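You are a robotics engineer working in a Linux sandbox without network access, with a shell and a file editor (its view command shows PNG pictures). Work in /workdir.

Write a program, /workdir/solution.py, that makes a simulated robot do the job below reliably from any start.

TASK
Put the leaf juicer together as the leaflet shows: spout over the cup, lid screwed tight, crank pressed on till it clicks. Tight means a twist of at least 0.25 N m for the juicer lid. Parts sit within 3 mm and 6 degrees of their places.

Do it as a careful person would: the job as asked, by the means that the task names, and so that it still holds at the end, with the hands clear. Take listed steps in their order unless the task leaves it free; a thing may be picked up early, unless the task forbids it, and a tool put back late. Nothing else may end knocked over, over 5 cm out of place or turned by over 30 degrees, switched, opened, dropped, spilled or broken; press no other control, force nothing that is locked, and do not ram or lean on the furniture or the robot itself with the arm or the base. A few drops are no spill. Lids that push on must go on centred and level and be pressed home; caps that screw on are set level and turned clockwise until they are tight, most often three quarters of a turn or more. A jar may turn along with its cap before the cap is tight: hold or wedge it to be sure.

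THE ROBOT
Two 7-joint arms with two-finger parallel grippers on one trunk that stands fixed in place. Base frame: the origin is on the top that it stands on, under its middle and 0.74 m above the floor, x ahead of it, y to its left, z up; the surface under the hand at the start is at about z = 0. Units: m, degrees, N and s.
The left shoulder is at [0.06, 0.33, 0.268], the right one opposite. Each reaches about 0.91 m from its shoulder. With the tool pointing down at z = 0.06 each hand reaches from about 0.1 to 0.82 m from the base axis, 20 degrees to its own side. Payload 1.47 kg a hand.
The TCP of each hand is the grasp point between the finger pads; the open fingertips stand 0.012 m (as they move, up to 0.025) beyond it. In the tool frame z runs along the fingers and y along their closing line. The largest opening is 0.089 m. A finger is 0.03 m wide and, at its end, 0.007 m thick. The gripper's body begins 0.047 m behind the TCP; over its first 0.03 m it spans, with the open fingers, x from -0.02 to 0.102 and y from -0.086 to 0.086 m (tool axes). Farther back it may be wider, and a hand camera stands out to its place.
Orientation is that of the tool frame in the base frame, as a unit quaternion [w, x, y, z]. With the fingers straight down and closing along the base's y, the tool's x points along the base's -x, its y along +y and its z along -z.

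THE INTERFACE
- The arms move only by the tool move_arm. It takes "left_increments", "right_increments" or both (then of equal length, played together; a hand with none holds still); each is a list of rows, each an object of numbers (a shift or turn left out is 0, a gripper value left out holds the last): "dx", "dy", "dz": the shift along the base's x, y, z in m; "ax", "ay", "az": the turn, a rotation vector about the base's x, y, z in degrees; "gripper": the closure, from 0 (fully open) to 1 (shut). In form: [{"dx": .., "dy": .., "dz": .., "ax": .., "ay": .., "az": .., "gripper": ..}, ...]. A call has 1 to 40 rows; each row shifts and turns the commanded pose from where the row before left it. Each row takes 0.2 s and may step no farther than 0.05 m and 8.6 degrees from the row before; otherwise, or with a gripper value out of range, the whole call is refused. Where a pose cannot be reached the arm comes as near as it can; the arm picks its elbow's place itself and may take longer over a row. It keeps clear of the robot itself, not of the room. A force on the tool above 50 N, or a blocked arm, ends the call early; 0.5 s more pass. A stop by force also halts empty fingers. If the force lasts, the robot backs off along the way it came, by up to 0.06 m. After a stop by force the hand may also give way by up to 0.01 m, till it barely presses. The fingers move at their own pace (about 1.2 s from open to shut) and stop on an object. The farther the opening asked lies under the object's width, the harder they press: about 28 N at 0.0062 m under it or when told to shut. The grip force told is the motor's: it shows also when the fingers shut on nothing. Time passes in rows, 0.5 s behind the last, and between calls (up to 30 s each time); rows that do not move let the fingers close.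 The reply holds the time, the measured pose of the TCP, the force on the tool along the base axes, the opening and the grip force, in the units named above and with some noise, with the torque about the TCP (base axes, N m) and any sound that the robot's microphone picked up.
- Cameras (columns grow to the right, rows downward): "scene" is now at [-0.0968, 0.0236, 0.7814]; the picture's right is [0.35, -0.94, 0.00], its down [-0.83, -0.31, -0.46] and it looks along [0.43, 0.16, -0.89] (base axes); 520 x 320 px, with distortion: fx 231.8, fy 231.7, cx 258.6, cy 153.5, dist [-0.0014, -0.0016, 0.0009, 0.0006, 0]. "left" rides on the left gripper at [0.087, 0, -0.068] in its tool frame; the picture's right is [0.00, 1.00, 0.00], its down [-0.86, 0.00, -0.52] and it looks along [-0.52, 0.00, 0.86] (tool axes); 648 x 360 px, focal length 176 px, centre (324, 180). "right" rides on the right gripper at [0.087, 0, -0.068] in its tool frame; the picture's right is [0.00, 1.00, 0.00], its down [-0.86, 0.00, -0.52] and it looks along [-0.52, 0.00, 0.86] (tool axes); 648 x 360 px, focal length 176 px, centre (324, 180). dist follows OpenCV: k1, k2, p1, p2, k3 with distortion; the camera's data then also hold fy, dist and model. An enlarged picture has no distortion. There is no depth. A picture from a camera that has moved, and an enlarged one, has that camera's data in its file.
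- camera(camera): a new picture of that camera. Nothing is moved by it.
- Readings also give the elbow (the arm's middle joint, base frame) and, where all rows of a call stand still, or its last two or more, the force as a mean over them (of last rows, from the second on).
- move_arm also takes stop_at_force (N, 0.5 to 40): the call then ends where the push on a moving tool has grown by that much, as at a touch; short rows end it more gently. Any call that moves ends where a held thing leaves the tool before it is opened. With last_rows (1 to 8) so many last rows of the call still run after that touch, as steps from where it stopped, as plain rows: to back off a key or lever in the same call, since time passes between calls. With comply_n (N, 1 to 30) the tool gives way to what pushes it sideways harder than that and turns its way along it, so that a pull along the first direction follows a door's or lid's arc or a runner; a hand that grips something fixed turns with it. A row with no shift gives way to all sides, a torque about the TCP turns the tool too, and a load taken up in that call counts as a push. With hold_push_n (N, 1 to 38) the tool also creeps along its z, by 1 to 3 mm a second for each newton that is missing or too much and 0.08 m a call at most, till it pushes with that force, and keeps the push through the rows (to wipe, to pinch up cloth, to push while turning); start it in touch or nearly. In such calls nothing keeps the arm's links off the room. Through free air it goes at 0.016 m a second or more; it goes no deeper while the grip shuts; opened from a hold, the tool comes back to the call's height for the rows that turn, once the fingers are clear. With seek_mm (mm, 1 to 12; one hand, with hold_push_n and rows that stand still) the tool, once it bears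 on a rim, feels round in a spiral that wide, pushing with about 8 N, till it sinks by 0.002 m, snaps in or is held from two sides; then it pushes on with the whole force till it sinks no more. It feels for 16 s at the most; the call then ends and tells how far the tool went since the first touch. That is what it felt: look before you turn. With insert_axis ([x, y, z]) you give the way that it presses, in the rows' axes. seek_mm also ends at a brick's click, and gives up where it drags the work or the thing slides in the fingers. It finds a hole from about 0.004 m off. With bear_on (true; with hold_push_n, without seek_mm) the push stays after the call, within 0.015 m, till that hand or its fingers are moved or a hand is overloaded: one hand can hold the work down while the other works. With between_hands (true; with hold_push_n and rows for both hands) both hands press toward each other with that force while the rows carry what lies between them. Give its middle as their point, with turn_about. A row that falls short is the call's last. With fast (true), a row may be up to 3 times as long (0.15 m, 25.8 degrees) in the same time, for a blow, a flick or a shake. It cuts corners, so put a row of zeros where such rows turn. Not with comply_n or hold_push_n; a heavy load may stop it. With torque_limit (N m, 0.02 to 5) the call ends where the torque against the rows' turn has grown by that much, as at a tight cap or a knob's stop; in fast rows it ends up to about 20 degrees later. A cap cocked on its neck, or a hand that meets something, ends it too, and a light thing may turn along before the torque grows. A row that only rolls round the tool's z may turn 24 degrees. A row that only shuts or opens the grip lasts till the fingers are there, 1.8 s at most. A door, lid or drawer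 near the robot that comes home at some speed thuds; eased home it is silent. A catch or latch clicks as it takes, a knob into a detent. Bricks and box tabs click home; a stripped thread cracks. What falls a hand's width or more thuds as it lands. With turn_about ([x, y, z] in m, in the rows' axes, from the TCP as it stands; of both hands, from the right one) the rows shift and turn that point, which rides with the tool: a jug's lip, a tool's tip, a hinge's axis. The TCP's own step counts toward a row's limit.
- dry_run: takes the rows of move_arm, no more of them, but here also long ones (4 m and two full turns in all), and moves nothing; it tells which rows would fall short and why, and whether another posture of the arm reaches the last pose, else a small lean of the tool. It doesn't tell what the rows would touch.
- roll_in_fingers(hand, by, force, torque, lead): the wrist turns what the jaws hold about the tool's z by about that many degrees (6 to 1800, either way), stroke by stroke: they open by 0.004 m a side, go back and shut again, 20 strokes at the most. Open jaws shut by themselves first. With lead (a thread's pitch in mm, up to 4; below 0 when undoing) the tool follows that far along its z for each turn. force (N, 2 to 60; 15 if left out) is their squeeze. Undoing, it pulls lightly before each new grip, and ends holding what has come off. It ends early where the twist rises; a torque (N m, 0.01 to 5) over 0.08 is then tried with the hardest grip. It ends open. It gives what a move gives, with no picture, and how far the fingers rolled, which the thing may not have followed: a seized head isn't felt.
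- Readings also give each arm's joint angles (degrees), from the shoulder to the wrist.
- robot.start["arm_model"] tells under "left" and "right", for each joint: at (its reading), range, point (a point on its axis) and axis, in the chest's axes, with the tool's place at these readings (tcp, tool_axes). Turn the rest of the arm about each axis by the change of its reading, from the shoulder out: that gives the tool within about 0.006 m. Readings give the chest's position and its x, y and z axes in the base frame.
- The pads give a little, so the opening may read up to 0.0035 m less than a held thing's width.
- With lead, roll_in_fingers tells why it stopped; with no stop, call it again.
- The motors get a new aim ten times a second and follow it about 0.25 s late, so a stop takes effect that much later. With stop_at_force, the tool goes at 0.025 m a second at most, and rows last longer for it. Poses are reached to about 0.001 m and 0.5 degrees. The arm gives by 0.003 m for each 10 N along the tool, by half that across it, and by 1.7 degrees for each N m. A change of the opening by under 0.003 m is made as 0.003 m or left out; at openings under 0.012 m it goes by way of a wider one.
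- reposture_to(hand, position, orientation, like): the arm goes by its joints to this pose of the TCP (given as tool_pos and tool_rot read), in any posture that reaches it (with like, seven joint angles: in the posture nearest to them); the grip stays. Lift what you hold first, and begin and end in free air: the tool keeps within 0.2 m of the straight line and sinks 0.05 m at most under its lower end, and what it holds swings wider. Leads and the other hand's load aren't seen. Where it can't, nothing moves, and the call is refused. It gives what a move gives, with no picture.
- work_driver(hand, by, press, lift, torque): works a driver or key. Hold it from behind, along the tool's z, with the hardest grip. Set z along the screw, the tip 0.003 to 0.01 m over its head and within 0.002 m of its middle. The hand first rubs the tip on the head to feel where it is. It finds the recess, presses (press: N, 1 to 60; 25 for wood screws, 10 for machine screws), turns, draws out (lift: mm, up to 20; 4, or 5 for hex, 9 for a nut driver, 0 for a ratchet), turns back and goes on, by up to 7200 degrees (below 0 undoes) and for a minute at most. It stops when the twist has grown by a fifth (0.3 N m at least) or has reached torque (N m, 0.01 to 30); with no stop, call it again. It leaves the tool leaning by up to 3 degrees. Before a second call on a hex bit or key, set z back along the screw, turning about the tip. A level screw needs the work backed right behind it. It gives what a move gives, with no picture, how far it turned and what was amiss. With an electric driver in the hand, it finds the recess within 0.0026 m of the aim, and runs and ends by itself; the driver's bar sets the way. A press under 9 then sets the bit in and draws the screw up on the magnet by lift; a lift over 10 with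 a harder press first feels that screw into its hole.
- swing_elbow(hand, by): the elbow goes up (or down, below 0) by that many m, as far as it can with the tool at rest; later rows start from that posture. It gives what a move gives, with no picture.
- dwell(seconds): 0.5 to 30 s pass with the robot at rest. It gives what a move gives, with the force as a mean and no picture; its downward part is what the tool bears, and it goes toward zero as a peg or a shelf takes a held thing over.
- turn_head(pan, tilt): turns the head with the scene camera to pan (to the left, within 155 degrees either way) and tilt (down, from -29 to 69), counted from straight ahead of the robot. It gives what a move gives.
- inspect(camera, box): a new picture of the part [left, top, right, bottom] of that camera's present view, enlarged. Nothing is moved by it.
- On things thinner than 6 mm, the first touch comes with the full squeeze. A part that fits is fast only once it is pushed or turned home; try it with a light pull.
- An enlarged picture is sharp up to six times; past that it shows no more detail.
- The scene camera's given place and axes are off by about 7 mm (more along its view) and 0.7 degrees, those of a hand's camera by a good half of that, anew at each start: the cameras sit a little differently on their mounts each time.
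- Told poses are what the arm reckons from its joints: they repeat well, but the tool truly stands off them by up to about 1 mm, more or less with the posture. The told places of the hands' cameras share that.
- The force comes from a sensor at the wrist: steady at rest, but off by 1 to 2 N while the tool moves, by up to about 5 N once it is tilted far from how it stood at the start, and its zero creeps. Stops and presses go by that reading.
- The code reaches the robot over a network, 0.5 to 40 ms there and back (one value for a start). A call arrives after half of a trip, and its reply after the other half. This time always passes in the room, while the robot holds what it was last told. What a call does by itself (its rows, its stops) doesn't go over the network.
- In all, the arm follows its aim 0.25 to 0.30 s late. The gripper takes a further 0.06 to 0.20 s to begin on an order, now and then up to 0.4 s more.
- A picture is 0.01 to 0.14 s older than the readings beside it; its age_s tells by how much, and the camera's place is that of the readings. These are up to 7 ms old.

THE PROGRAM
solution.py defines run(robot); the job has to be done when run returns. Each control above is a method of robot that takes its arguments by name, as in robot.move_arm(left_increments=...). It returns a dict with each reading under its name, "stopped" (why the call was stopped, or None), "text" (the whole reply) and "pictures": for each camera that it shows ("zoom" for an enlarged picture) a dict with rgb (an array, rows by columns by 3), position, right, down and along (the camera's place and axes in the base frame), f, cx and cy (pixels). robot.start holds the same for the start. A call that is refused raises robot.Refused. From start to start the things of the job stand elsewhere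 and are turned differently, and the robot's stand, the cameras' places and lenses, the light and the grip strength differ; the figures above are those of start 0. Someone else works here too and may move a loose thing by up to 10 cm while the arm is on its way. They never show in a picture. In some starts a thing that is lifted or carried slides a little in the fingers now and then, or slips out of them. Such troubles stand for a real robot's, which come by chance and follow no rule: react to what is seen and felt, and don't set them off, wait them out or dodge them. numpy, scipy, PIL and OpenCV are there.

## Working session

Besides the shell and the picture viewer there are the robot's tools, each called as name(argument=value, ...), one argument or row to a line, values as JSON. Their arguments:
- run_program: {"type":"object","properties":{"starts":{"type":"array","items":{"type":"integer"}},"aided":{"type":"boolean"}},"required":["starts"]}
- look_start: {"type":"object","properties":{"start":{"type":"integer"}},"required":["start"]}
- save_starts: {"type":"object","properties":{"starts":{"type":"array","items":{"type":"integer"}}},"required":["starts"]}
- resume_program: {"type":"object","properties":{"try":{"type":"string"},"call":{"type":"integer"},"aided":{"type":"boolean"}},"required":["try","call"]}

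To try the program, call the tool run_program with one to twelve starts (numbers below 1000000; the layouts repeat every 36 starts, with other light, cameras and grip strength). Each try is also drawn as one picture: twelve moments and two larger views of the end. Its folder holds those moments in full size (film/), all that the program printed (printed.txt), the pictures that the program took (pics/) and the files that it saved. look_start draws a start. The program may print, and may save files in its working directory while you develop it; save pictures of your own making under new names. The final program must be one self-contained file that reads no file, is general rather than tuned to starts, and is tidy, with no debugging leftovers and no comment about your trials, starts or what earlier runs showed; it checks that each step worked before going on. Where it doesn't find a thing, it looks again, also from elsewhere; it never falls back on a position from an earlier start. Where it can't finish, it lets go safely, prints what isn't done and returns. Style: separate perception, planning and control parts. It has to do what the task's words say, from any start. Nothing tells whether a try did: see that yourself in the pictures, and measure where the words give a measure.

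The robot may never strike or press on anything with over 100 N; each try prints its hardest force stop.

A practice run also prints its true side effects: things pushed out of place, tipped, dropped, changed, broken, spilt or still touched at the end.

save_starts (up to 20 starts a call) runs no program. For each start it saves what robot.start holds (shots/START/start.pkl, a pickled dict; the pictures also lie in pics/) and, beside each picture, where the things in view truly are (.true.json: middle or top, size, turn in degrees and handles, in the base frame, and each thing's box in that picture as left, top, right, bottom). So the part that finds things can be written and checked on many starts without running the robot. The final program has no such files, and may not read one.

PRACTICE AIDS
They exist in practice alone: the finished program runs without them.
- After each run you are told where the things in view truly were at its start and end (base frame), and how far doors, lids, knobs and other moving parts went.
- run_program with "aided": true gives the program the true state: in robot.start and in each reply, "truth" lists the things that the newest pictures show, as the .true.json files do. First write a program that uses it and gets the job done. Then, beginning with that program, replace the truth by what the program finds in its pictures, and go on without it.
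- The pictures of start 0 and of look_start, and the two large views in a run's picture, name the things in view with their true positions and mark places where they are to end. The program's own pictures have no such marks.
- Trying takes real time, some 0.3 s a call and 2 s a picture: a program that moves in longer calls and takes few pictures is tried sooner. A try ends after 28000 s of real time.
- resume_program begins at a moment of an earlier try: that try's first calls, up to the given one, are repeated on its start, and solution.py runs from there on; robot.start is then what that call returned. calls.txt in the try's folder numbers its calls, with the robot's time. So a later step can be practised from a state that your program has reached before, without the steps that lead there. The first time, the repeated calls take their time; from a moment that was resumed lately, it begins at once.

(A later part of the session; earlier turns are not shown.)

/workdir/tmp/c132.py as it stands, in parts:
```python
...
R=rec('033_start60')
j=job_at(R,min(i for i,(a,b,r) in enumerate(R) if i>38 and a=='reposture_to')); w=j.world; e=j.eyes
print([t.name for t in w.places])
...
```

View /workdir/runs/046_start114/film.png

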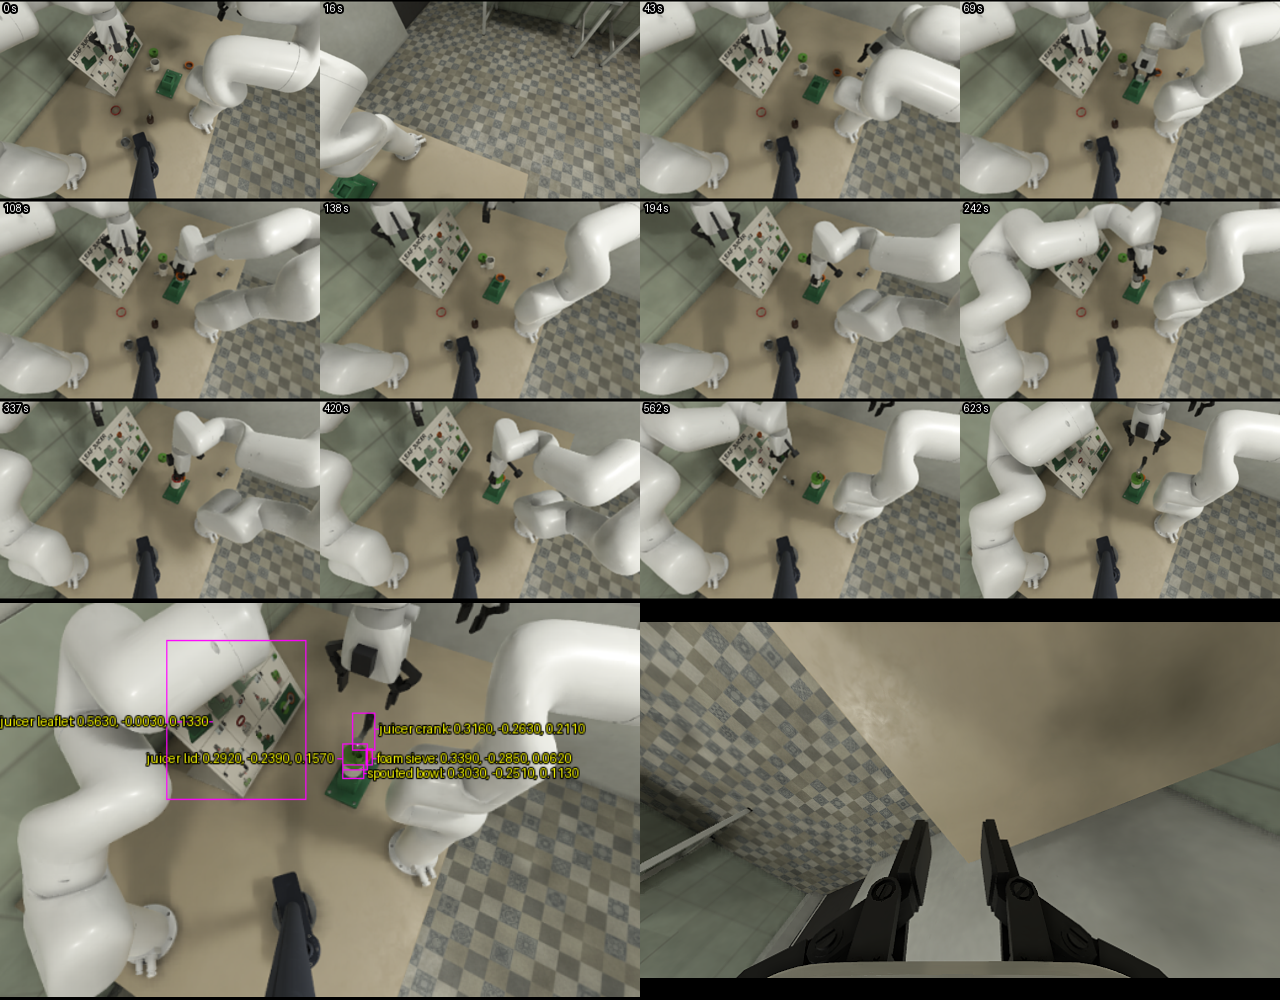

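```bash
cd /workdir; tail -5 runs/046_start116/calls.txt | cut -c1-250; grep -h "roll_in" runs/046_start116/calls.txt | tail -2 | cut -c1-300; cat > tmp/ends.py <<'E'
import sys,glob,cv2,numpy as np
ims=[]
for d in sorted(glob.glob(f'/workdir/runs/{sys.argv[1]}_start*')):
    fs=sorted(glob.glob(d+'/pics/*.png')+glob.glob(d+'/pics/*.jpg'))
    im=cv2.imread(fs[-1]); im=cv2.resize(im,(480,267)); cv2.putText(im,d.split('/')[-1]+' '+fs[-1].split('/')[-1],(4,14),0,0.45,(0,0,255),1); ims.append(im)
while len(ims)%3: ims.append(ims[0]*0)
cv2.imwrite('/workdir/tmp/m.png',np.vstack([np.hstack(ims[i:i+3]) for i in range(0,len(ims),3)]))
E
python3 tmp/ends.py 046; ls runs/046_start116/pics | tail -4
```

```text
488 695.2 s move_arm
489 697.1 s move_arm
490 698.2 s dwell
491 698.2 s inspect
492 700.1 s move_arm
351 472.4 s roll_in_fingers
354 490.7 s roll_in_fingers
528_zoom.json
528_zoom.png
539_zoom.json
539_zoom.png
```

View /workdir/tmp/m.png

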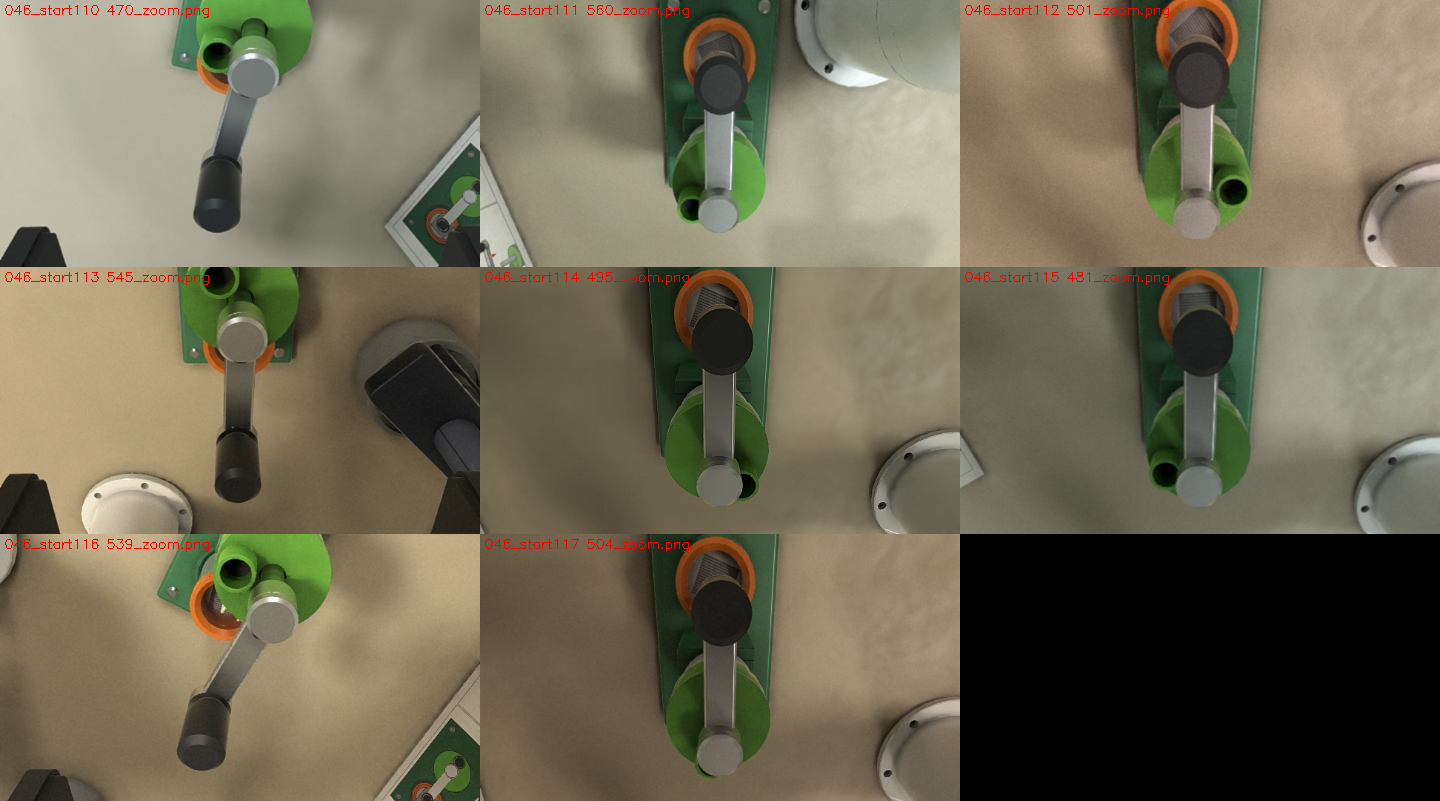

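run_program(
  starts=[118,119,120,121,122,123,124,125],
)

```text
start 118: the program ran to its end; ended at 1188 s after 796 calls; force stops 0; side effects: none; picture: runs/047_start118/film.png
truly, at the start (base frame, m): juice cup middle [0.299, 0.068, 0.026], turned 165.0 degrees; foam sieve middle [0.099, 0.128, 0.012], turned -104.0 degrees; spouted bowl middle [0.329, 0.421, 0.035], turned 4.0 degrees; seal ring middle [0.207, 0.453, 0.005], turned 50.0 degrees; juicer auger middle [0.331, 0.557, 0.053], turned -176.0 degrees; juicer lid middle [0.008, 0.221, 0.022], turned -107.0 degrees; juicer crank middle [0.307, 0.322, 0.011], turned 98.0 degrees; juicer leaflet middle [0.519, 0.352, 0.133], turned -99.0 degrees
truly, at the end (base frame, m): juice cup middle [0.188, 0.21, 0.038], turned 75.0 degrees; foam sieve middle [0.188, 0.211, 0.062], turned 123.0 degrees; spouted bowl middle [0.189, 0.259, 0.113], turned -89.0 degrees; juicer auger middle [0.188, 0.275, 0.152], turned -144.0 degrees; juicer lid middle [0.188, 0.275, 0.157], turned -37.0 degrees; juicer crank middle [0.188, 0.242, 0.211], turned -90.0 degrees; juicer leaflet middle [0.519, 0.352, 0.133], turned -99.0 degrees
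Trouble: the fingers didn't close on the seal ring.
Trouble: the seal ring isn't where it was.
Trouble: the seal ring isn't where it was.
Trouble: the fingers didn't close on the seal ring.
Trouble: the fingers didn't close on the seal ring.
Trouble: the auger slipped out of the fingers.
Trouble: the lid slipped out of the fingers.
Trouble: the crank slipped out of the fingers.
Trouble: the crank isn't seen in its place.
Trouble: the crank isn't under the hand.
Trouble: the crank isn't under the hand.
Trouble: the crank isn't under the hand.
The juicer is put together.

start 119: the program ran to its end; ended at 1224 s after 747 calls; force stops 0; side effects: none; picture: runs/047_start119/film.png
truly, at the start (base frame, m): juice cup middle [0.282, -0.518, 0.026], turned -109.0 degrees; foam sieve middle [0.515, -0.28, 0.012], turned -84.0 degrees; spouted bowl middle [0.26, -0.067, 0.035], turned 105.0 degrees; strainer basket middle [0.174, -0.011, 0.031], turned -171.0 degrees; seal ring middle [0.25, -0.203, 0.005], turned -146.0 degrees; juicer auger middle [0.366, -0.115, 0.053], turned -104.0 degrees; juicer lid middle [0.548, -0.591, 0.022], turned 21.0 degrees; juicer crank middle [0.165, -0.413, 0.011], turned 164.0 degrees; juicer leaflet middle [0.658, -0.141, 0.133], turned -45.0 degrees
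truly, at the end (base frame, m): juice cup middle [0.381, 0.059, 0.026], turned -12.0 degrees; foam sieve middle [0.515, -0.28, 0.012], turned -84.0 degrees; spouted bowl middle [0.26, -0.067, 0.035], turned 105.0 degrees; strainer basket middle [0.174, -0.011, 0.031], turned -171.0 degrees; seal ring middle [0.25, -0.203, 0.005], turned -146.0 degrees; juicer auger middle [0.366, -0.115, 0.053], turned -104.0 degrees; juicer lid middle [0.548, -0.591, 0.022], turned 21.0 degrees; juicer crank middle [0.165, -0.413, 0.011], turned 164.0 degrees; juicer leaflet middle [0.658, -0.141, 0.133], turned -45.0 degrees
Trouble: the cup slipped out of the fingers.
Trouble: the cup doesn't go onto the base.
Trouble: the cup doesn't go onto the base.
Trouble: the cup doesn't go onto the base.
Trouble: the fingers didn't get round the cup.
Trouble: the cup doesn't go onto the base.
Trouble: the cup doesn't go onto the base.
Trouble: the cup slipped out of the fingers.
Trouble: the cup doesn't go onto the base.
Trouble: the cup doesn't go onto the base.
Trouble: the cup doesn't go onto the base.
Trouble: the cup slipped out of the fingers.
Trouble: the cup doesn't go onto the base.
Trouble: the cup slipped out of the fingers.
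Giving up: the cup slipped out of the fingers. Not done: put in the cup, put in the sieve, put in the bowl, put in the basket, put in the seal ring, put in the auger, put in the lid, screw tight the lid, put in the crank, press home the crank.

start 120: the program ran to its end; ended at 779 s after 550 calls; force stops 0; side effects: none; picture: runs/047_start120/film.png
truly, at the start (base frame, m): juice cup middle [0.146, -0.01, 0.026], turned 73.0 degrees; foam sieve middle [0.256, 0.019, 0.012], turned 1.0 degrees; spouted bowl middle [0.626, 0.339, 0.035], turned -35.0 degrees; strainer basket middle [0.46, 0.442, 0.031], turned -103.0 degrees; seal ring middle [0.508, 0.273, 0.005], turned -5.0 degrees; juicer auger middle [0.336, 0.374, 0.053], turned 96.0 degrees; juicer lid middle [0.233, 0.334, 0.022], turned -98.0 degrees; juicer crank middle [0.402, 0.197, 0.011], turned -141.0 degrees; juicer leaflet middle [0.507, -0.036, 0.133], turned -138.0 degrees
truly, at the end (base frame, m): juice cup middle [0.28, 0.227, 0.038], turned 101.0 degrees; foam sieve middle [0.281, 0.227, 0.062], turned 16.0 degrees; spouted bowl middle [0.317, 0.262, 0.113], turned -135.0 degrees; juicer auger middle [0.328, 0.273, 0.152], turned 83.0 degrees; juicer lid middle [0.328, 0.274, 0.157], turned -88.0 degrees; juicer crank middle [0.305, 0.249, 0.211], turned -135.0 degrees; juicer leaflet middle [0.507, -0.036, 0.133], turned -138.0 degrees
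Trouble: the cup slipped out of the fingers.
Trouble: the basket slipped out of the fingers.
Trouble: the seal ring slipped out of the fingers.
Trouble: the crank isn't under the hand.
The juicer is put together.

start 121: the program ran to its end; ended at 765 s after 511 calls; force stops 0; side effects: none; picture: runs/047_start121/film.png
truly, at the start (base frame, m): juice cup middle [0.164, -0.146, 0.026], turned -125.0 degrees; foam sieve middle [-0.014, 0.228, 0.012], turned 169.0 degrees; spouted bowl middle [0.303, 0.078, 0.035], turned -53.0 degrees; strainer basket middle [0.163, 0.354, 0.031], turned 51.0 degrees; seal ring middle [0.356, 0.153, 0.005], turned -48.0 degrees; juicer auger middle [0.47, 0.553, 0.053], turned 49.0 degrees; juicer lid middle [0.08, 0.09, 0.022], turned -172.0 degrees; juicer crank middle [-0.057, 0.067, 0.011], turned 41.0 degrees
truly, at the end (base frame, m): juice cup middle [0.21, 0.227, 0.038], turned -24.0 degrees; foam sieve middle [0.21, 0.227, 0.062], turned -146.0 degrees; spouted bowl middle [0.246, 0.262, 0.113], turned -134.0 degrees; juicer auger middle [0.257, 0.273, 0.152], turned 6.0 degrees; juicer lid middle [0.257, 0.274, 0.157], turned 173.0 degrees; juicer crank middle [0.234, 0.249, 0.211], turned -135.0 degrees
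Trouble: the basket slipped out of the fingers.
The juicer is put together.

start 122: the program ran to its end; ended at 683 s after 493 calls; force stops 0; side effects: none; picture: runs/047_start122/film.png
truly, at the start (base frame, m): juice cup middle [0.238, 0.355, 0.026], turned -138.0 degrees; foam sieve middle [0.308, 0.052, 0.012], turned 117.0 degrees; spouted bowl middle [0.342, 0.417, 0.035], turned -97.0 degrees; strainer basket middle [0.7, 0.304, 0.031], turned 32.0 degrees; seal ring middle [0.518, 0.568, 0.005], turned 57.0 degrees; juicer auger middle [0.277, 0.485, 0.053], turned 28.0 degrees; juicer lid middle [0.241, 0.109, 0.022], turned 131.0 degrees; juicer crank middle [0.163, -0.019, 0.011], turned -166.0 degrees; juicer leaflet middle [0.572, -0.009, 0.133], turned -139.0 degrees
truly, at the end (base frame, m): juice cup middle [0.281, 0.227, 0.038], turned 116.0 degrees; foam sieve middle [0.281, 0.227, 0.062], turned 176.0 degrees; spouted bowl middle [0.316, 0.262, 0.113], turned -134.0 degrees; juicer auger middle [0.328, 0.272, 0.152], turned -18.0 degrees; juicer lid middle [0.328, 0.273, 0.157], turned 160.0 degrees; juicer crank middle [0.304, 0.249, 0.211], turned -135.0 degrees; juicer leaflet middle [0.572, -0.009, 0.133], turned -139.0 degrees
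Trouble: the sieve slipped out of the fingers.
Trouble: the crank slipped out of the fingers.
The juicer is put together.

start 123: the program ran to its end; ended at 653 s after 498 calls; force stops 0; side effects: none; picture: runs/047_start123/film.png
truly, at the start (base frame, m): juice cup middle [0.389, -0.15, 0.026], turned -25.0 degrees; foam sieve middle [0.353, -0.52, 0.012], turned -82.0 degrees; spouted bowl middle [0.273, 0.011, 0.035], turned -132.0 degrees; strainer basket middle [-0.072, -0.077, 0.031], turned -62.0 degrees; seal ring middle [0.157, -0.029, 0.005], turned 94.0 degrees; juicer auger middle [0.295, -0.074, 0.053], turned 2.0 degrees; juicer lid middle [0.645, -0.369, 0.022], turned 94.0 degrees; juicer crank middle [0.572, -0.271, 0.011], turned -178.0 degrees; juicer leaflet middle [0.636, -0.067, 0.133], turned -37.0 degrees
truly, at the end (base frame, m): juice cup middle [0.339, -0.285, 0.038], turned 109.0 degrees; foam sieve middle [0.339, -0.285, 0.062], turned 38.0 degrees; spouted bowl middle [0.304, -0.25, 0.113], turned -45.0 degrees; juicer auger middle [0.294, -0.239, 0.152], turned -28.0 degrees; juicer lid middle [0.293, -0.238, 0.157], turned 109.0 degrees; juicer crank middle [0.317, -0.262, 0.211], turned -45.0 degrees
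Trouble: the bowl slipped out of the fingers.
Trouble: the seal ring slipped out of the fingers.
The juicer is put together.

start 124: the program ran to its end; ended at 686 s after 485 calls; force stops 0; side effects: none; picture: runs/047_start124/film.png
truly, at the start (base frame, m): juice cup middle [0.386, 0.291, 0.026], turned 29.0 degrees; foam sieve middle [0.184, -0.07, 0.012], turned 128.0 degrees; spouted bowl middle [0.155, 0.465, 0.035], turned -164.0 degrees; strainer basket middle [0.186, 0.552, 0.031], turned -35.0 degrees; seal ring middle [0.036, 0.577, 0.005], turned 73.0 degrees; juicer auger middle [0.272, 0.383, 0.053], turned 6.0 degrees; juicer lid middle [0.053, 0.169, 0.022], turned 140.0 degrees; juicer crank middle [0.271, 0.076, 0.011], turned 13.0 degrees; juicer leaflet middle [0.57, 0.211, 0.133], turned -98.0 degrees
truly, at the end (base frame, m): juice cup middle [0.188, 0.209, 0.038], turned 30.0 degrees; foam sieve middle [0.189, 0.209, 0.062], turned -67.0 degrees; spouted bowl middle [0.189, 0.259, 0.113], turned -90.0 degrees; strainer basket middle [0.189, 0.275, 0.127], turned -20.0 degrees; seal ring middle [0.189, 0.275, 0.153], turned -2.0 degrees; juicer auger middle [0.189, 0.274, 0.152], turned 36.0 degrees; juicer lid middle [0.189, 0.275, 0.157], turned 126.0 degrees; juicer crank middle [0.189, 0.241, 0.211], turned -90.0 degrees
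The juicer is put together.

start 125: the program ran to its end; ended at 637 s after 447 calls; force stops 0; side effects: none; picture: runs/047_start125/film.png
truly, at the start (base frame, m): juice cup middle [0.111, 0.078, 0.026], turned -61.0 degrees; foam sieve middle [0.252, -0.306, 0.012], turned 132.0 degrees; spouted bowl middle [0.229, 0.289, 0.035], turned 61.0 degrees; strainer basket middle [0.138, 0.168, 0.031], turned -156.0 degrees; seal ring middle [0.274, 0.522, 0.005], turned 117.0 degrees; juicer auger middle [0.331, 0.288, 0.053], turned -137.0 degrees; juicer lid middle [0.201, -0.172, 0.022], turned 171.0 degrees; juicer crank middle [0.416, 0.124, 0.011], turned 2.0 degrees; juicer leaflet middle [0.615, 0.008, 0.133], turned -94.0 degrees
truly, at the end (base frame, m): juice cup middle [0.238, 0.058, 0.038], turned -60.0 degrees; foam sieve middle [0.239, 0.058, 0.062], turned 28.0 degrees; spouted bowl middle [0.239, 0.108, 0.113], turned -90.0 degrees; juicer auger middle [0.239, 0.124, 0.152], turned 178.0 degrees; juicer lid middle [0.239, 0.124, 0.157], turned -178.0 degrees; juicer crank middle [0.239, 0.09, 0.211], turned -90.0 degrees; juicer leaflet middle [0.615, 0.008, 0.133], turned -94.0 degrees
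The juicer is put together.
```

```bash
cd /workdir; ls runs/047_start119/pics | grep png | tr '\n' ' '; echo; awk '{print $1,$2,$4}' runs/047_start119/calls.txt | sed -n 30,260p | tr '\n' ';' | sed 's/move_arm/m/g; s/reposture_to/R/g' | cut -c1-4000
```

```text
000_left.png 000_right.png 000_scene.png 001_zoom.png 004_zoom.png 008_zoom.png 011_zoom.png 016_scene.png 019_scene.png 022_scene.png 025_scene.png 026_left.png 027_right.png 028_scene.png 029_left.png 030_right.png 031_zoom.png 032_zoom.png 033_zoom.png 034_zoom.png 035_zoom.png 036_zoom.png 038_zoom.png 039_zoom.png 040_zoom.png 045_right.png 046_zoom.png 052_zoom.png 060_zoom.png 067_right.png 068_zoom.png 074_right.png 075_zoom.png 082_zoom.png 089_zoom.png 099_zoom.png 100_zoom.png 105_zoom.png 108_zoom.png 112_zoom.png 117_zoom.png 121_zoom.png 124_zoom.png 132_zoom.png 135_zoom.png 139_zoom.png 151_zoom.png 161_left.png 162_zoom.png 166_left.png 167_zoom.png 179_zoom.png 186_zoom.png 192_zoom.png 193_zoom.png 198_zoom.png 203_zoom.png 211_zoom.png 214_zoom.png 217_zoom.png 229_zoom.png 238_left.png 239_zoom.png 244_zoom.png 251_zoom.png 257_zoom.png 261_zoom.png 265_zoom.png 268_zoom.png 273_zoom.png 276_zoom.png 279_zoom.png 287_zoom.png 300_zoom.png 309_left.png 310_zoom.png 315_zoom.png 325_right.png 326_zoom.png 331_zoom.png 337_zoom.png 343_zoom.png 348_zoom.png 353_zoom.png 361_zoom.png 364_zoom.png 367_zoom.png 378_zoom.png 386_right.png 387_zoom.png 390_right.png 391_zoom.png 397_zoom.png 403_zoom.png 409_zoom.png 413_zoom.png 418_zoom.png 426_zoom.png 429_zoom.png 432_zoom.png 447_zoom.png 457_right.png 458_zoom.png 463_right.png 464_zoom.png 470_zoom.png 476_zoom.png 484_zoom.png 494_zoom.png 512_zoom.png 516_zoom.png 521_zoom.png 529_zoom.png 532_zoom.png 535_zoom.png 548_zoom.png 557_left.png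 558_zoom.png 561_left.png 562_zoom.png 573_zoom.png 579_zoom.png 590_zoom.png 594_zoom.png 599_zoom.png 606_zoom.png 609_zoom.png 612_zoom.png 628_zoom.png 637_left.png 638_zoom.png 643_zoom.png 649_zoom.png 658_zoom.png 662_zoom.png 667_zoom.png 675_zoom.png 678_zoom.png 681_zoom.png 695_zoom.png 705_right.png 706_zoom.png 711_zoom.png 722_right.png 723_zoom.png 728_right.png 729_zoom.png 741_zoom.png 747_zoom.png 757_zoom.png 761_zoom.png 766_zoom.png 773_zoom.png 777_zoom.png 780_zoom.png 795_zoom.png 
30 30.3 inspect;31 30.7 inspect;32 31.1 inspect;33 31.6 inspect;34 33.0 inspect;35 34.3 inspect;36 35.7 inspect;37 36.9 inspect;38 39.4 m;39 40.9 R;40 42.0 dwell;41 42.0 camera;42 42.4 inspect;43 43.9 m;44 45.0 m;45 48.2 m;46 49.2 dwell;47 49.2 inspect;48 50.2 m;49 52.6 m;50 54.0 m;51 56.1 m;52 57.1 dwell;53 57.2 inspect;54 58.8 R;55 59.9 m;56 61.7 m;57 63.7 R;58 64.8 dwell;59 64.8 camera;60 65.6 inspect;61 70.7 m;62 75.9 R;63 77.0 dwell;64 77.0 camera;65 77.4 inspect;66 88.0 m;67 89.0 m;68 92.2 m;69 93.2 dwell;70 93.2 inspect;71 94.3 m;72 97.6 m;73 99.0 m;74 101.1 m;75 102.2 dwell;76 102.2 inspect;77 103.9 R;78 105.1 R;79 106.3 R;80 107.7 R;81 109.3 R;82 111.0 R;83 112.1 dwell;84 112.1 inspect;85 112.4 inspect;86 113.5 m;87 117.0 m;88 118.0 dwell;89 118.1 inspect;90 119.7 m;91 120.8 dwell;92 120.8 inspect;93 122.4 m;94 123.5 dwell;95 123.5 inspect;96 125.1 m;97 126.0 m;98 127.0 m;99 128.0 dwell;100 128.1 inspect;101 129.7 m;102 130.8 dwell;103 130.8 inspect;104 132.4 m;105 133.5 dwell;106 133.5 inspect;107 135.2 m;108 136.2 m;109 153.4 m;110 154.3 m;111 155.3 m;112 156.3 dwell;113 156.3 inspect;114 157.9 m;115 159.0 dwell;116 159.0 inspect;117 160.6 m;118 161.6 dwell;119 161.7 inspect;120 163.2 m;121 164.1 m;122 181.4 m;123 182.4 m;124 183.7 m;125 185.1 R;126 186.2 R;127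 187.1 R;128 188.0 R;129 189.0 dwell;130 189.1 inspect;131 190.3 m;132 196.6 m;133 197.8 m;134 199.9 m;135 202.2 m;136 204.3 R;137 205.6 R;138 206.7 dwell;139 206.7 camera;140 207.6 inspect;141 210.5 R;142 211.5 dwell;143 211.5 camera;144 212.4 inspect;145 215.1 m;146 215.9 m;147 217.2 m;148 221.4 m;149 223.4 m;150 225.1 m;151 225.9 m;152 227.0 m;153 230.2 m;154 231.2 dwell;155 231.3 inspect;156 232.3 m;157 234.6 m;158 236.0 m;159 238.1 m;160 239.2 dwell;161 239.2 inspect;162 240.6 R;163 241.6 R;164 242.5 R;165 243.5 R;166 244.5 dwell;167 244.6 inspect;168 244.9 inspect;169 246.0 m;170 249.6 m;171 250.6 dwell;172 250.7 inspect;173 252.6 m;174 253.6 m;175 254.6 m;176 255.7 dwell;177 255.7 inspect;178 257.6 m;179 258.6 m;180 275.9 m;181 276.8 m;182 277.9 m;183 278.9 dwell;184 278.9 inspect;185 280.9 m;186 281.9 dwell;187 282.0 inspect;188 283.8 m;189 284.9 dwell;190 284.9 inspect;191 286.8 m;192 287.8 m;193 305.0 m;194 305.9 m;195 307.4 m;196 308.5 R;197 309.4 R;198 310.4 R;199 311.2 R;200 312.2 dwell;201 312.3 inspect;202 313.6 m;203 320.2 m;204 321.4 m;205 323.6 m;206 325.4 m;207 326.3 R;208 327.3 dwell;209 327.3 camera;210 328.1 inspect;211 329.4 m;212 330.7 m;213 333.9 m;214 334.9 dwell;215 334.9 inspect;216 335.9 m;217 338.2 m;218 340.0 m;219 342.2 m;220 343.2 dwell;221 343.2 inspect;222 345.1 R;223 346.6 R;224 348.1 R;225 349.7 R;226 350.7 dwell;227 350.7 inspect;228 351.7 m;229 354.9 m;230 356.0 dwell;231 356.0 inspect;232 357.8 m;233 358.8 dwell;234 358.9 inspect;235 360.7 m;236 361.7 dwell;237 361.7 inspect;238 363.5 m;239 364.5 m;240 365.6 m;241 366.6 dwell;242 366.6 inspect;243 368.4 m;244 369.4 dwell;245 369.5 inspect;246 371.2 m;247 372.2 dwell;248 372.2 inspect;249 374.0 m;250 375.0 m;251 392.3 m;252 393.3 m;253 394.3 m;254 395.4 dwell;255 395.4 inspect;256 397.1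 m;257 398.1 m;258 415.2 m;259 416.2 m;260 417.6 m;
```

View /workdir/runs/047_start119/film.png

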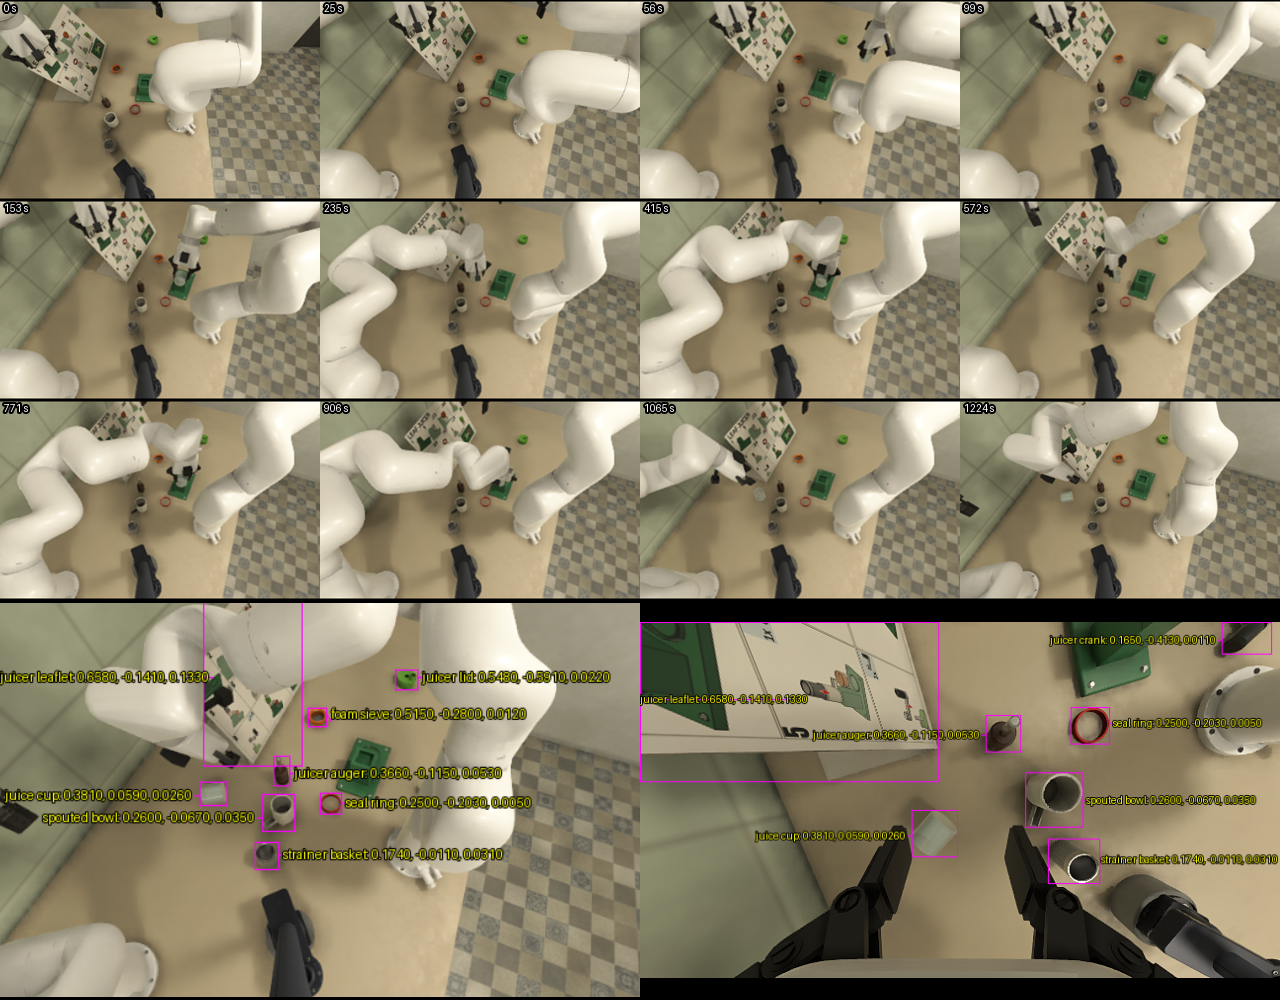

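```bash
cd /workdir; cat > tmp/pics.py <<'E'
import sys,glob,cv2,numpy as np
ims=[]; d=glob.glob(f'/workdir/runs/{sys.argv[1]}')[0]; W=int(sys.argv[2])
for n in sys.argv[3:]:
    f=glob.glob(f'{d}/pics/{int(n):03d}_*.png')[0]
    im=cv2.imread(f); im=cv2.resize(im,(1440//W,800//W),interpolation=cv2.INTER_AREA); cv2.putText(im,f.split('/')[-1],(4,14),0,0.45,(0,0,255),1); ims.append(im)
while len(ims)%W: ims.append(ims[0]*0)
cv2.imwrite('/workdir/tmp/m.png',np.vstack([np.hstack(ims[i:i+W]) for i in range(0,len(ims),W)]))
E
python3 tmp/pics.py 047_start119 4 46 52 60 67 68 75 82 89 99 100 105 108 112 117 121 151 162 167 179 186; cat runs/047_start119/pics/105_zoom.json
```

```text
{"position": [0.3623, -0.3753, 0.1655], "right": [-0.7044, -0.7097, 0.0151], "down": [-0.389, 0.4036, 0.8282], "along": [-0.5938, 0.5774, -0.5603], "f": 356.3, "cx": 330.1, "cy": 167.9, "age_s": 0.04}
```

View /workdir/tmp/m.png

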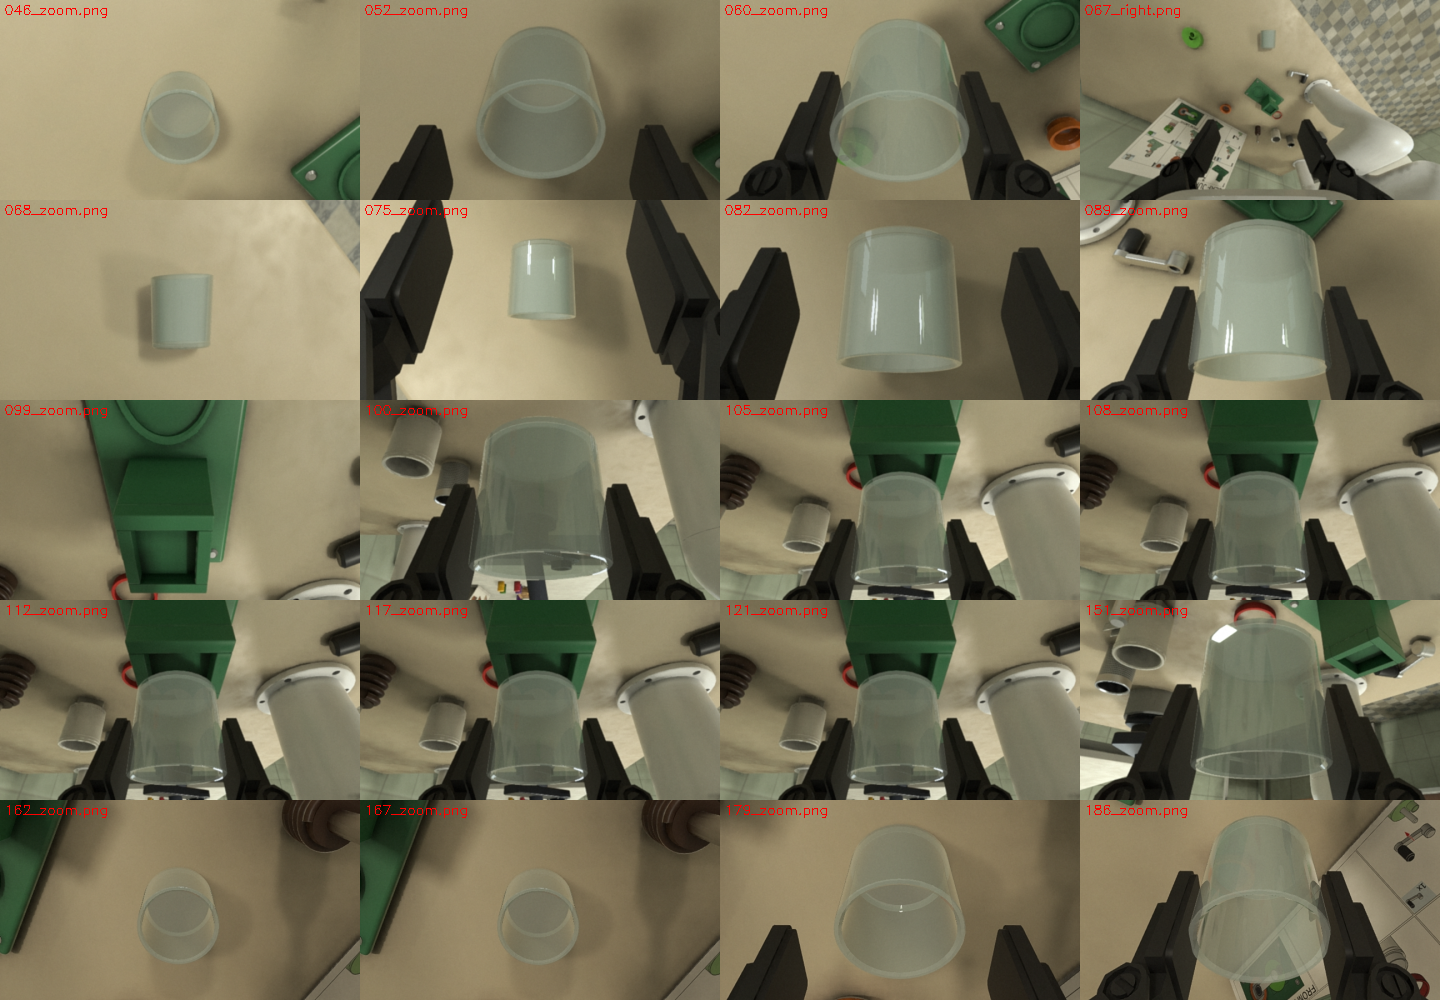

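```bash
cd /workdir; python3 tmp/pics.py 047_start119 3 28 29 30 31 32 33 34 35 36 38 39 40; cat src/35_fit.py | cut -c1-160; sed -n 78,90p src/20_models.py
```

```text
# ======================================================================================
# Perception: measuring poses by edges
# ======================================================================================

@dataclasses.dataclass
class Fit:
    frame: np.ndarray
    agreement: float    # share of the edges in view that the pictures show where they should be
    in_view: float      # share of the edges that is in view


class Slack:
    """How far a pose may be off: three shifts in mm and three turns, along and about the axes of a pivot."""

    def __init__(self, expected, shifts, turns, pivot=None):
        self.expected = expected
        self.pivot = pose(expected[:3, 3]) if pivot is None else pivot
        self.spread = np.r_[np.multiply(shifts, MM), np.radians(turns)]

    def frame(self, twist):
        return self.pivot @ twist_pose(twist) @ inverse(self.pivot) @ self.expected

    def effects(self, view, points, pixels, normals):
        """How many pixels each edge point moves across its edge for each unit of a twist."""
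        nudged = view.project(points + 0.1 * MM * self.pivot[:3, :3].T[:, None])
        push = ((nudged - pixels) * normals).sum(2).T / (0.1 * MM)
        return np.c_[push, np.cross(apply(inverse(self.pivot), points), push)]


def refine(sights, slack, twist, reaches):
    """Draws shapes onto the nearest edges in pictures. `sights` holds pairs of a view and a shape."""
    for reach in reaches:
        rows, shares = [], []
        for view, shape in sights:
            points, tangents, share = view.edges_of(shape, slack.frame(twist))
            shares.append(share)
            if len(points):
                pixels, normals = view.normals(points, tangents)
                rows.append((slack.effects(view, points, pixels, normals),
                             *view.picture.nearest_edges(pixels, normals, reach)))
        if not rows:
            return Fit(slack.expected, 0.0, 0.0)
        effects, offsets, clarity = map(np.concatenate, zip(*rows))
        step = np.zeros(6)
        for tolerance in np.geomspace(reach, max(0.8, reach / 4), 8):
            weights = 0.2 * clarity / (1 + ((offsets - effects @ step) / tolerance) ** 2) ** 2
            step = np.linalg.solve(effects.T @ (effects * weights[:, None]) + np.diag(slack.spread ** -2),
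                                   effects.T @ (weights * offsets) - twist / slack.spread ** 2)
        twist = twist + step
    return Fit(slack.frame(twist), np.mean(clarity * (abs(offsets - effects @ step) < 1)), max(shares))


def measure(sights, slack, tries=3):
    """The pose within the slack that best lays the shapes on their edges in the pictures."""
    twists = np.random.default_rng(0).normal(size=(2000, 6)) * 1.3 * slack.spread
    support = -0.004 * ((twists / slack.spread) ** 2).sum(1)
    for view, shape in sights:
        points, tangents, _ = view.edges_of(shape, slack.expected)
        if len(points):
            points, tangents = (array[::len(points) // 150 + 1] for array in (points, tangents))
            moves = twists[:, None, :3] + np.cross(twists[:, None, 3:], apply(inverse(slack.pivot), points))
            pixels = view.project(points + moves @ slack.pivot[:3, :3].T)
            support += (view.picture.edge_support(pixels, view.normals(points, tangents)[1], 2)
                        * view.picture.shows(pixels)).mean(1) / len(sights)
    starts = [np.zeros(6), *twists[np.argsort(-support)[:tries]]]
    return max((refine(sights, slack, twist, (6, 4, 2.5, 2, 1.5)) for twist in starts), key=lambda fit: fit.agreement)
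BASE = Shape(
    Block((-60, 116), (-50, 50), (2.2, 9), "pine", "xy"), Block((-57, 113), (-47, 47), (0, 12), "pine"),
    Block((-27, 27), (-27, 27), (12, 78), "pine"),
    *[Block(x, y, (78, 90), "pine")
      for side in ((19, 27), (-19, -27)) for x, y in ((side, (-27, 27)), ((-27, 27), side))],
    Lathe([(30.8, 12), (30.8, 15.6), (27.05, 15.6), (27.05, 12)], "pine", at=(66.7, 0)),
    *[Lathe([(4.5, 12), (2.9, 14.8), (0, 14.8)], "steel", at=(x, y), creases=[1])
      for x in (-48, 104) for y in (-38, 38)],
    lines=Lines(square(27, 90), square(19, 90), square(19, 78), square(27, 12),
                *[[(x, y, 12), (x, y, 90)] for x in (-27, 27) for y in (-27, 27)]))
CUP = Shape(Lathe([(0, 0), (26, 0), (26, 52), (24.2, 52), (24.6, 2.4), (0, 2.4)], "glass"), clear=True)
SIEVE = Shape(Lathe([(0, 0), (20.2, 0), (22.2, 2.8), (22.2, 3.2), (0, 3.2)], "steel", creases=[1, 2]),
              Lathe([(22.2, 3.2), (22.2, 14), (26.75, 14), (26.75, 24), (23.6, 24), (19.5, 20), (19.5, 3.2)], "orange",
```

View /workdir/tmp/m.png

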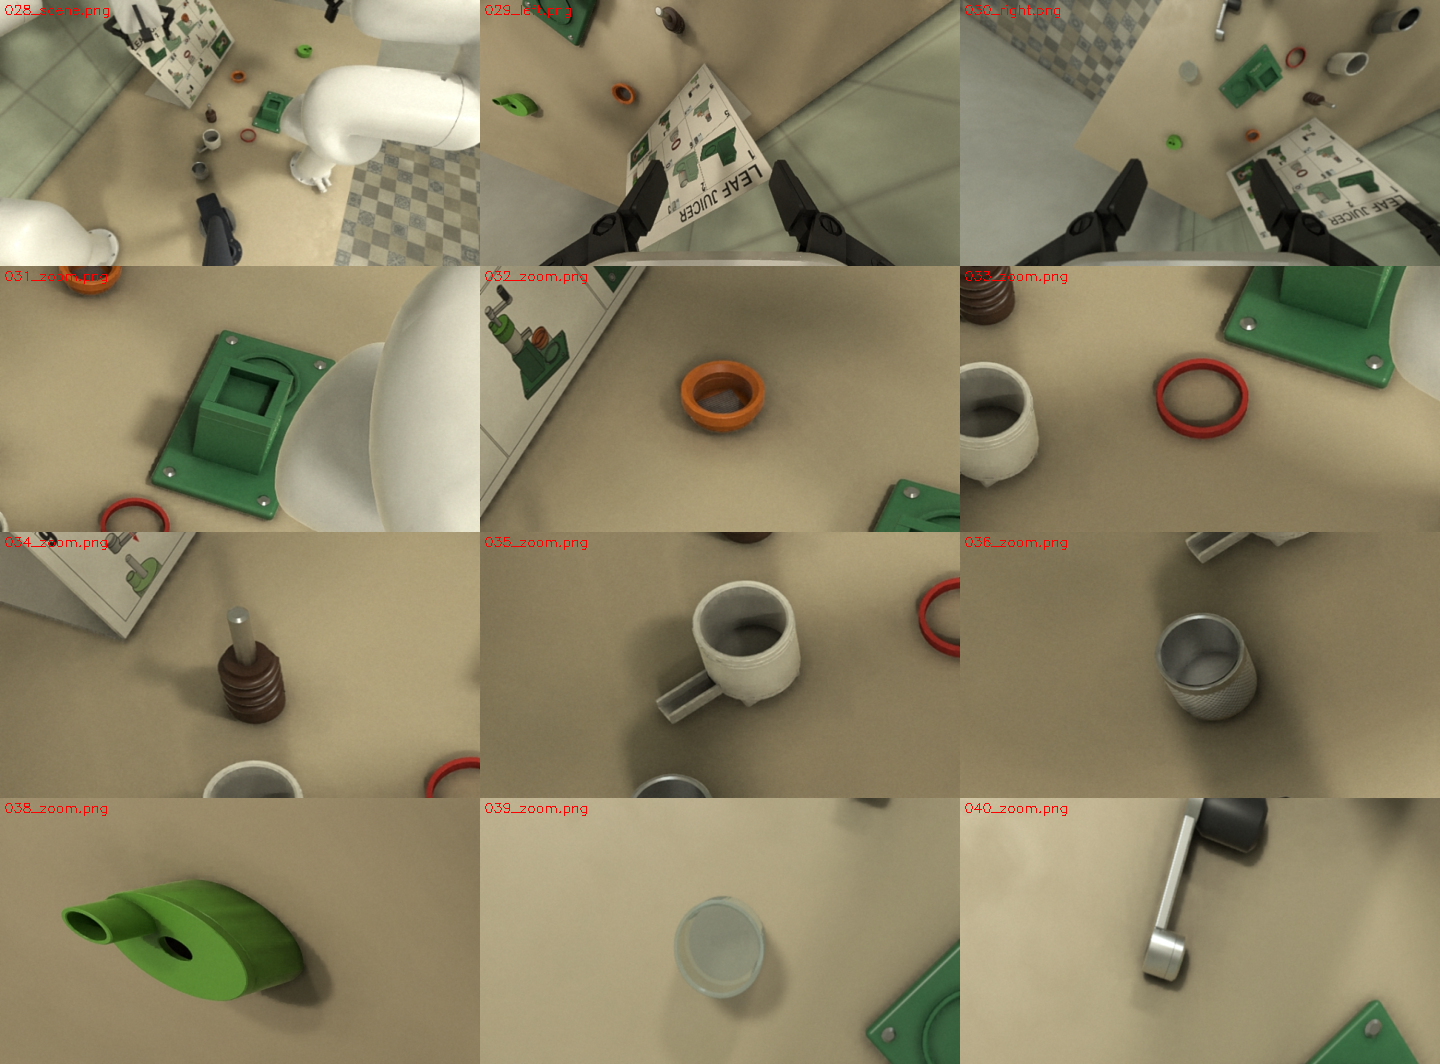

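save_starts(
  starts=[119],
)

```text
shots/119: start.pkl, pics/000_scene.true.json, pics/000_right.true.json, pics/000_left.true.json
```

```bash
cd /workdir; cat src/60_control.py | sed -n 1,75p | cut -c1-160; head -36 runs/047_start119/calls.txt | awk '{print $1,$4}' | tr '\n' ';'; cat runs/047_start119/pics/028_scene.json; cat runs/047_start119/pics/031_zoom.json
```

```text
# ======================================================================================
# Control: moving the arms and the fingers
# ======================================================================================

class Lost(Trouble):
    """A part has left the fingers or its place, through no fault of the plan."""

    weight = 0.5


class Link:
    """The robot's controls. Each reply keeps the world up to date."""

    def __init__(self, robot, world):
        self.robot, self.world = robot, world
        self.settled = True

    def __call__(self, control, **arguments):
        try:
            reply = getattr(self.robot, control)(**arguments)
        except self.robot.Refused as refusal:
            raise Trouble(f"{control} was refused: {refusal}") from refusal
        if "left_tool_pos" in reply:
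            self.world.read(reply)
            self.settled = control == "dwell"
        return reply

    def settle(self):
        if not self.settled:
            self("dwell", seconds=0.5)


class Motion:
    def __init__(self, link, world, airspace):
        self.link, self.world, self.airspace = link, world, airspace
        self.asked = dict.fromkeys(SIDES, WIDEST)

    def fingers(self, side, opening):
        opening = float(np.clip(opening, 0, WIDEST))
        if opening != self.asked[side] or abs(opening - self.world.openings[side]) > 2 * MM:
            self.asked[side] = opening
            self.link("move_arm", **{f"{side}_increments": [{"gripper": 1 - opening / WIDEST}]})

    def grasp(self, side, grip):
        """Shuts the fingers hard. Tells whether they stopped on something as wide as this grip."""
        self.fingers(side, (grip.width - 10) * MM)
        return -4.5 < self.world.openings[side] / MM - grip.width < 3

    def check_loads(self):
        for side, (part, _) in self.world.loads.items():
            if self.world.openings[side] < self.asked[side] + 2.5 * MM:
                self.world.lose(self.world.unload(side))
                raise Lost(f"the {part.name} slipped out of the fingers")

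    def rows(self, side, rows, **options):
        """Plays rows of twists. Tells whether something stopped them, and gives the last reply's text."""
        names = ("dx", "dy", "dz", "ax", "ay", "az")
        rows = [dict(zip(names, map(float, np.r_[row[:3], np.degrees(row[3:])]))) for row in rows]
        for first in range(0, len(rows), 40):
            reply = self.link("move_arm", **{f"{side}_increments": rows[first:first + 40]}, **options)
            self.check_loads()
            if reply["stopped"]:
                break
        return bool(reply["stopped"]), reply["text"]

    def glide(self, side, target, step=0.03, **options):
        """Takes the tool straight toward a pose. Tells whether something stopped it."""
        return self.rows(side, rows_between(self.world.tools[side], target, step), **options)[0]

    def reach(self, side, target, step=0.03):
        """Takes the tool straight to a pose through free air."""
        if self.glide(side, target, step) or distance(self.world.tools[side], target) > 5 * MM:
            raise Trouble(f"the {side} hand didn't get where it should")
1 inspect;2 move_arm;3 dwell;4 inspect;5 move_arm;6 dwell;7 inspect;8 move_arm;9 dwell;10 inspect;11 move_arm;12 turn_head;13 dwell;14 camera;15 turn_head;16 dwell;17 camera;18 turn_head;19 dwell;20 camera;21 turn_head;22 dwell;23 camera;24 camera;25 camera;26 camera;27 camera;28 camera;29 inspect;30 inspect;31 inspect;32 inspect;33 inspect;34 inspect;35 inspect;36 inspect;{"position": [-0.0972, -0.0267, 0.7821], "right": [-0.3922, -0.9199, 0.0], "down": [-0.812, 0.3462, -0.4699], "along": [0.4322, -0.1843, -0.8827], "f": 275.9, "cx": 258.6, "cy": 153.5, "fy": 275.7, "dist": [-0.0014, -0.0016, 0.0009, 0.0006, 0], "model": "radial", "age_s": 0.023}{"position": [-0.0972, -0.0267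, 0.7821], "right": [-0.3922, -0.9199, 0.0], "down": [-0.812, 0.3462, -0.4699], "along": [0.4322, -0.1843, -0.8827], "f": 1226.1, "cx": 100.5, "cy": 273.9, "age_s": 0.036}
```

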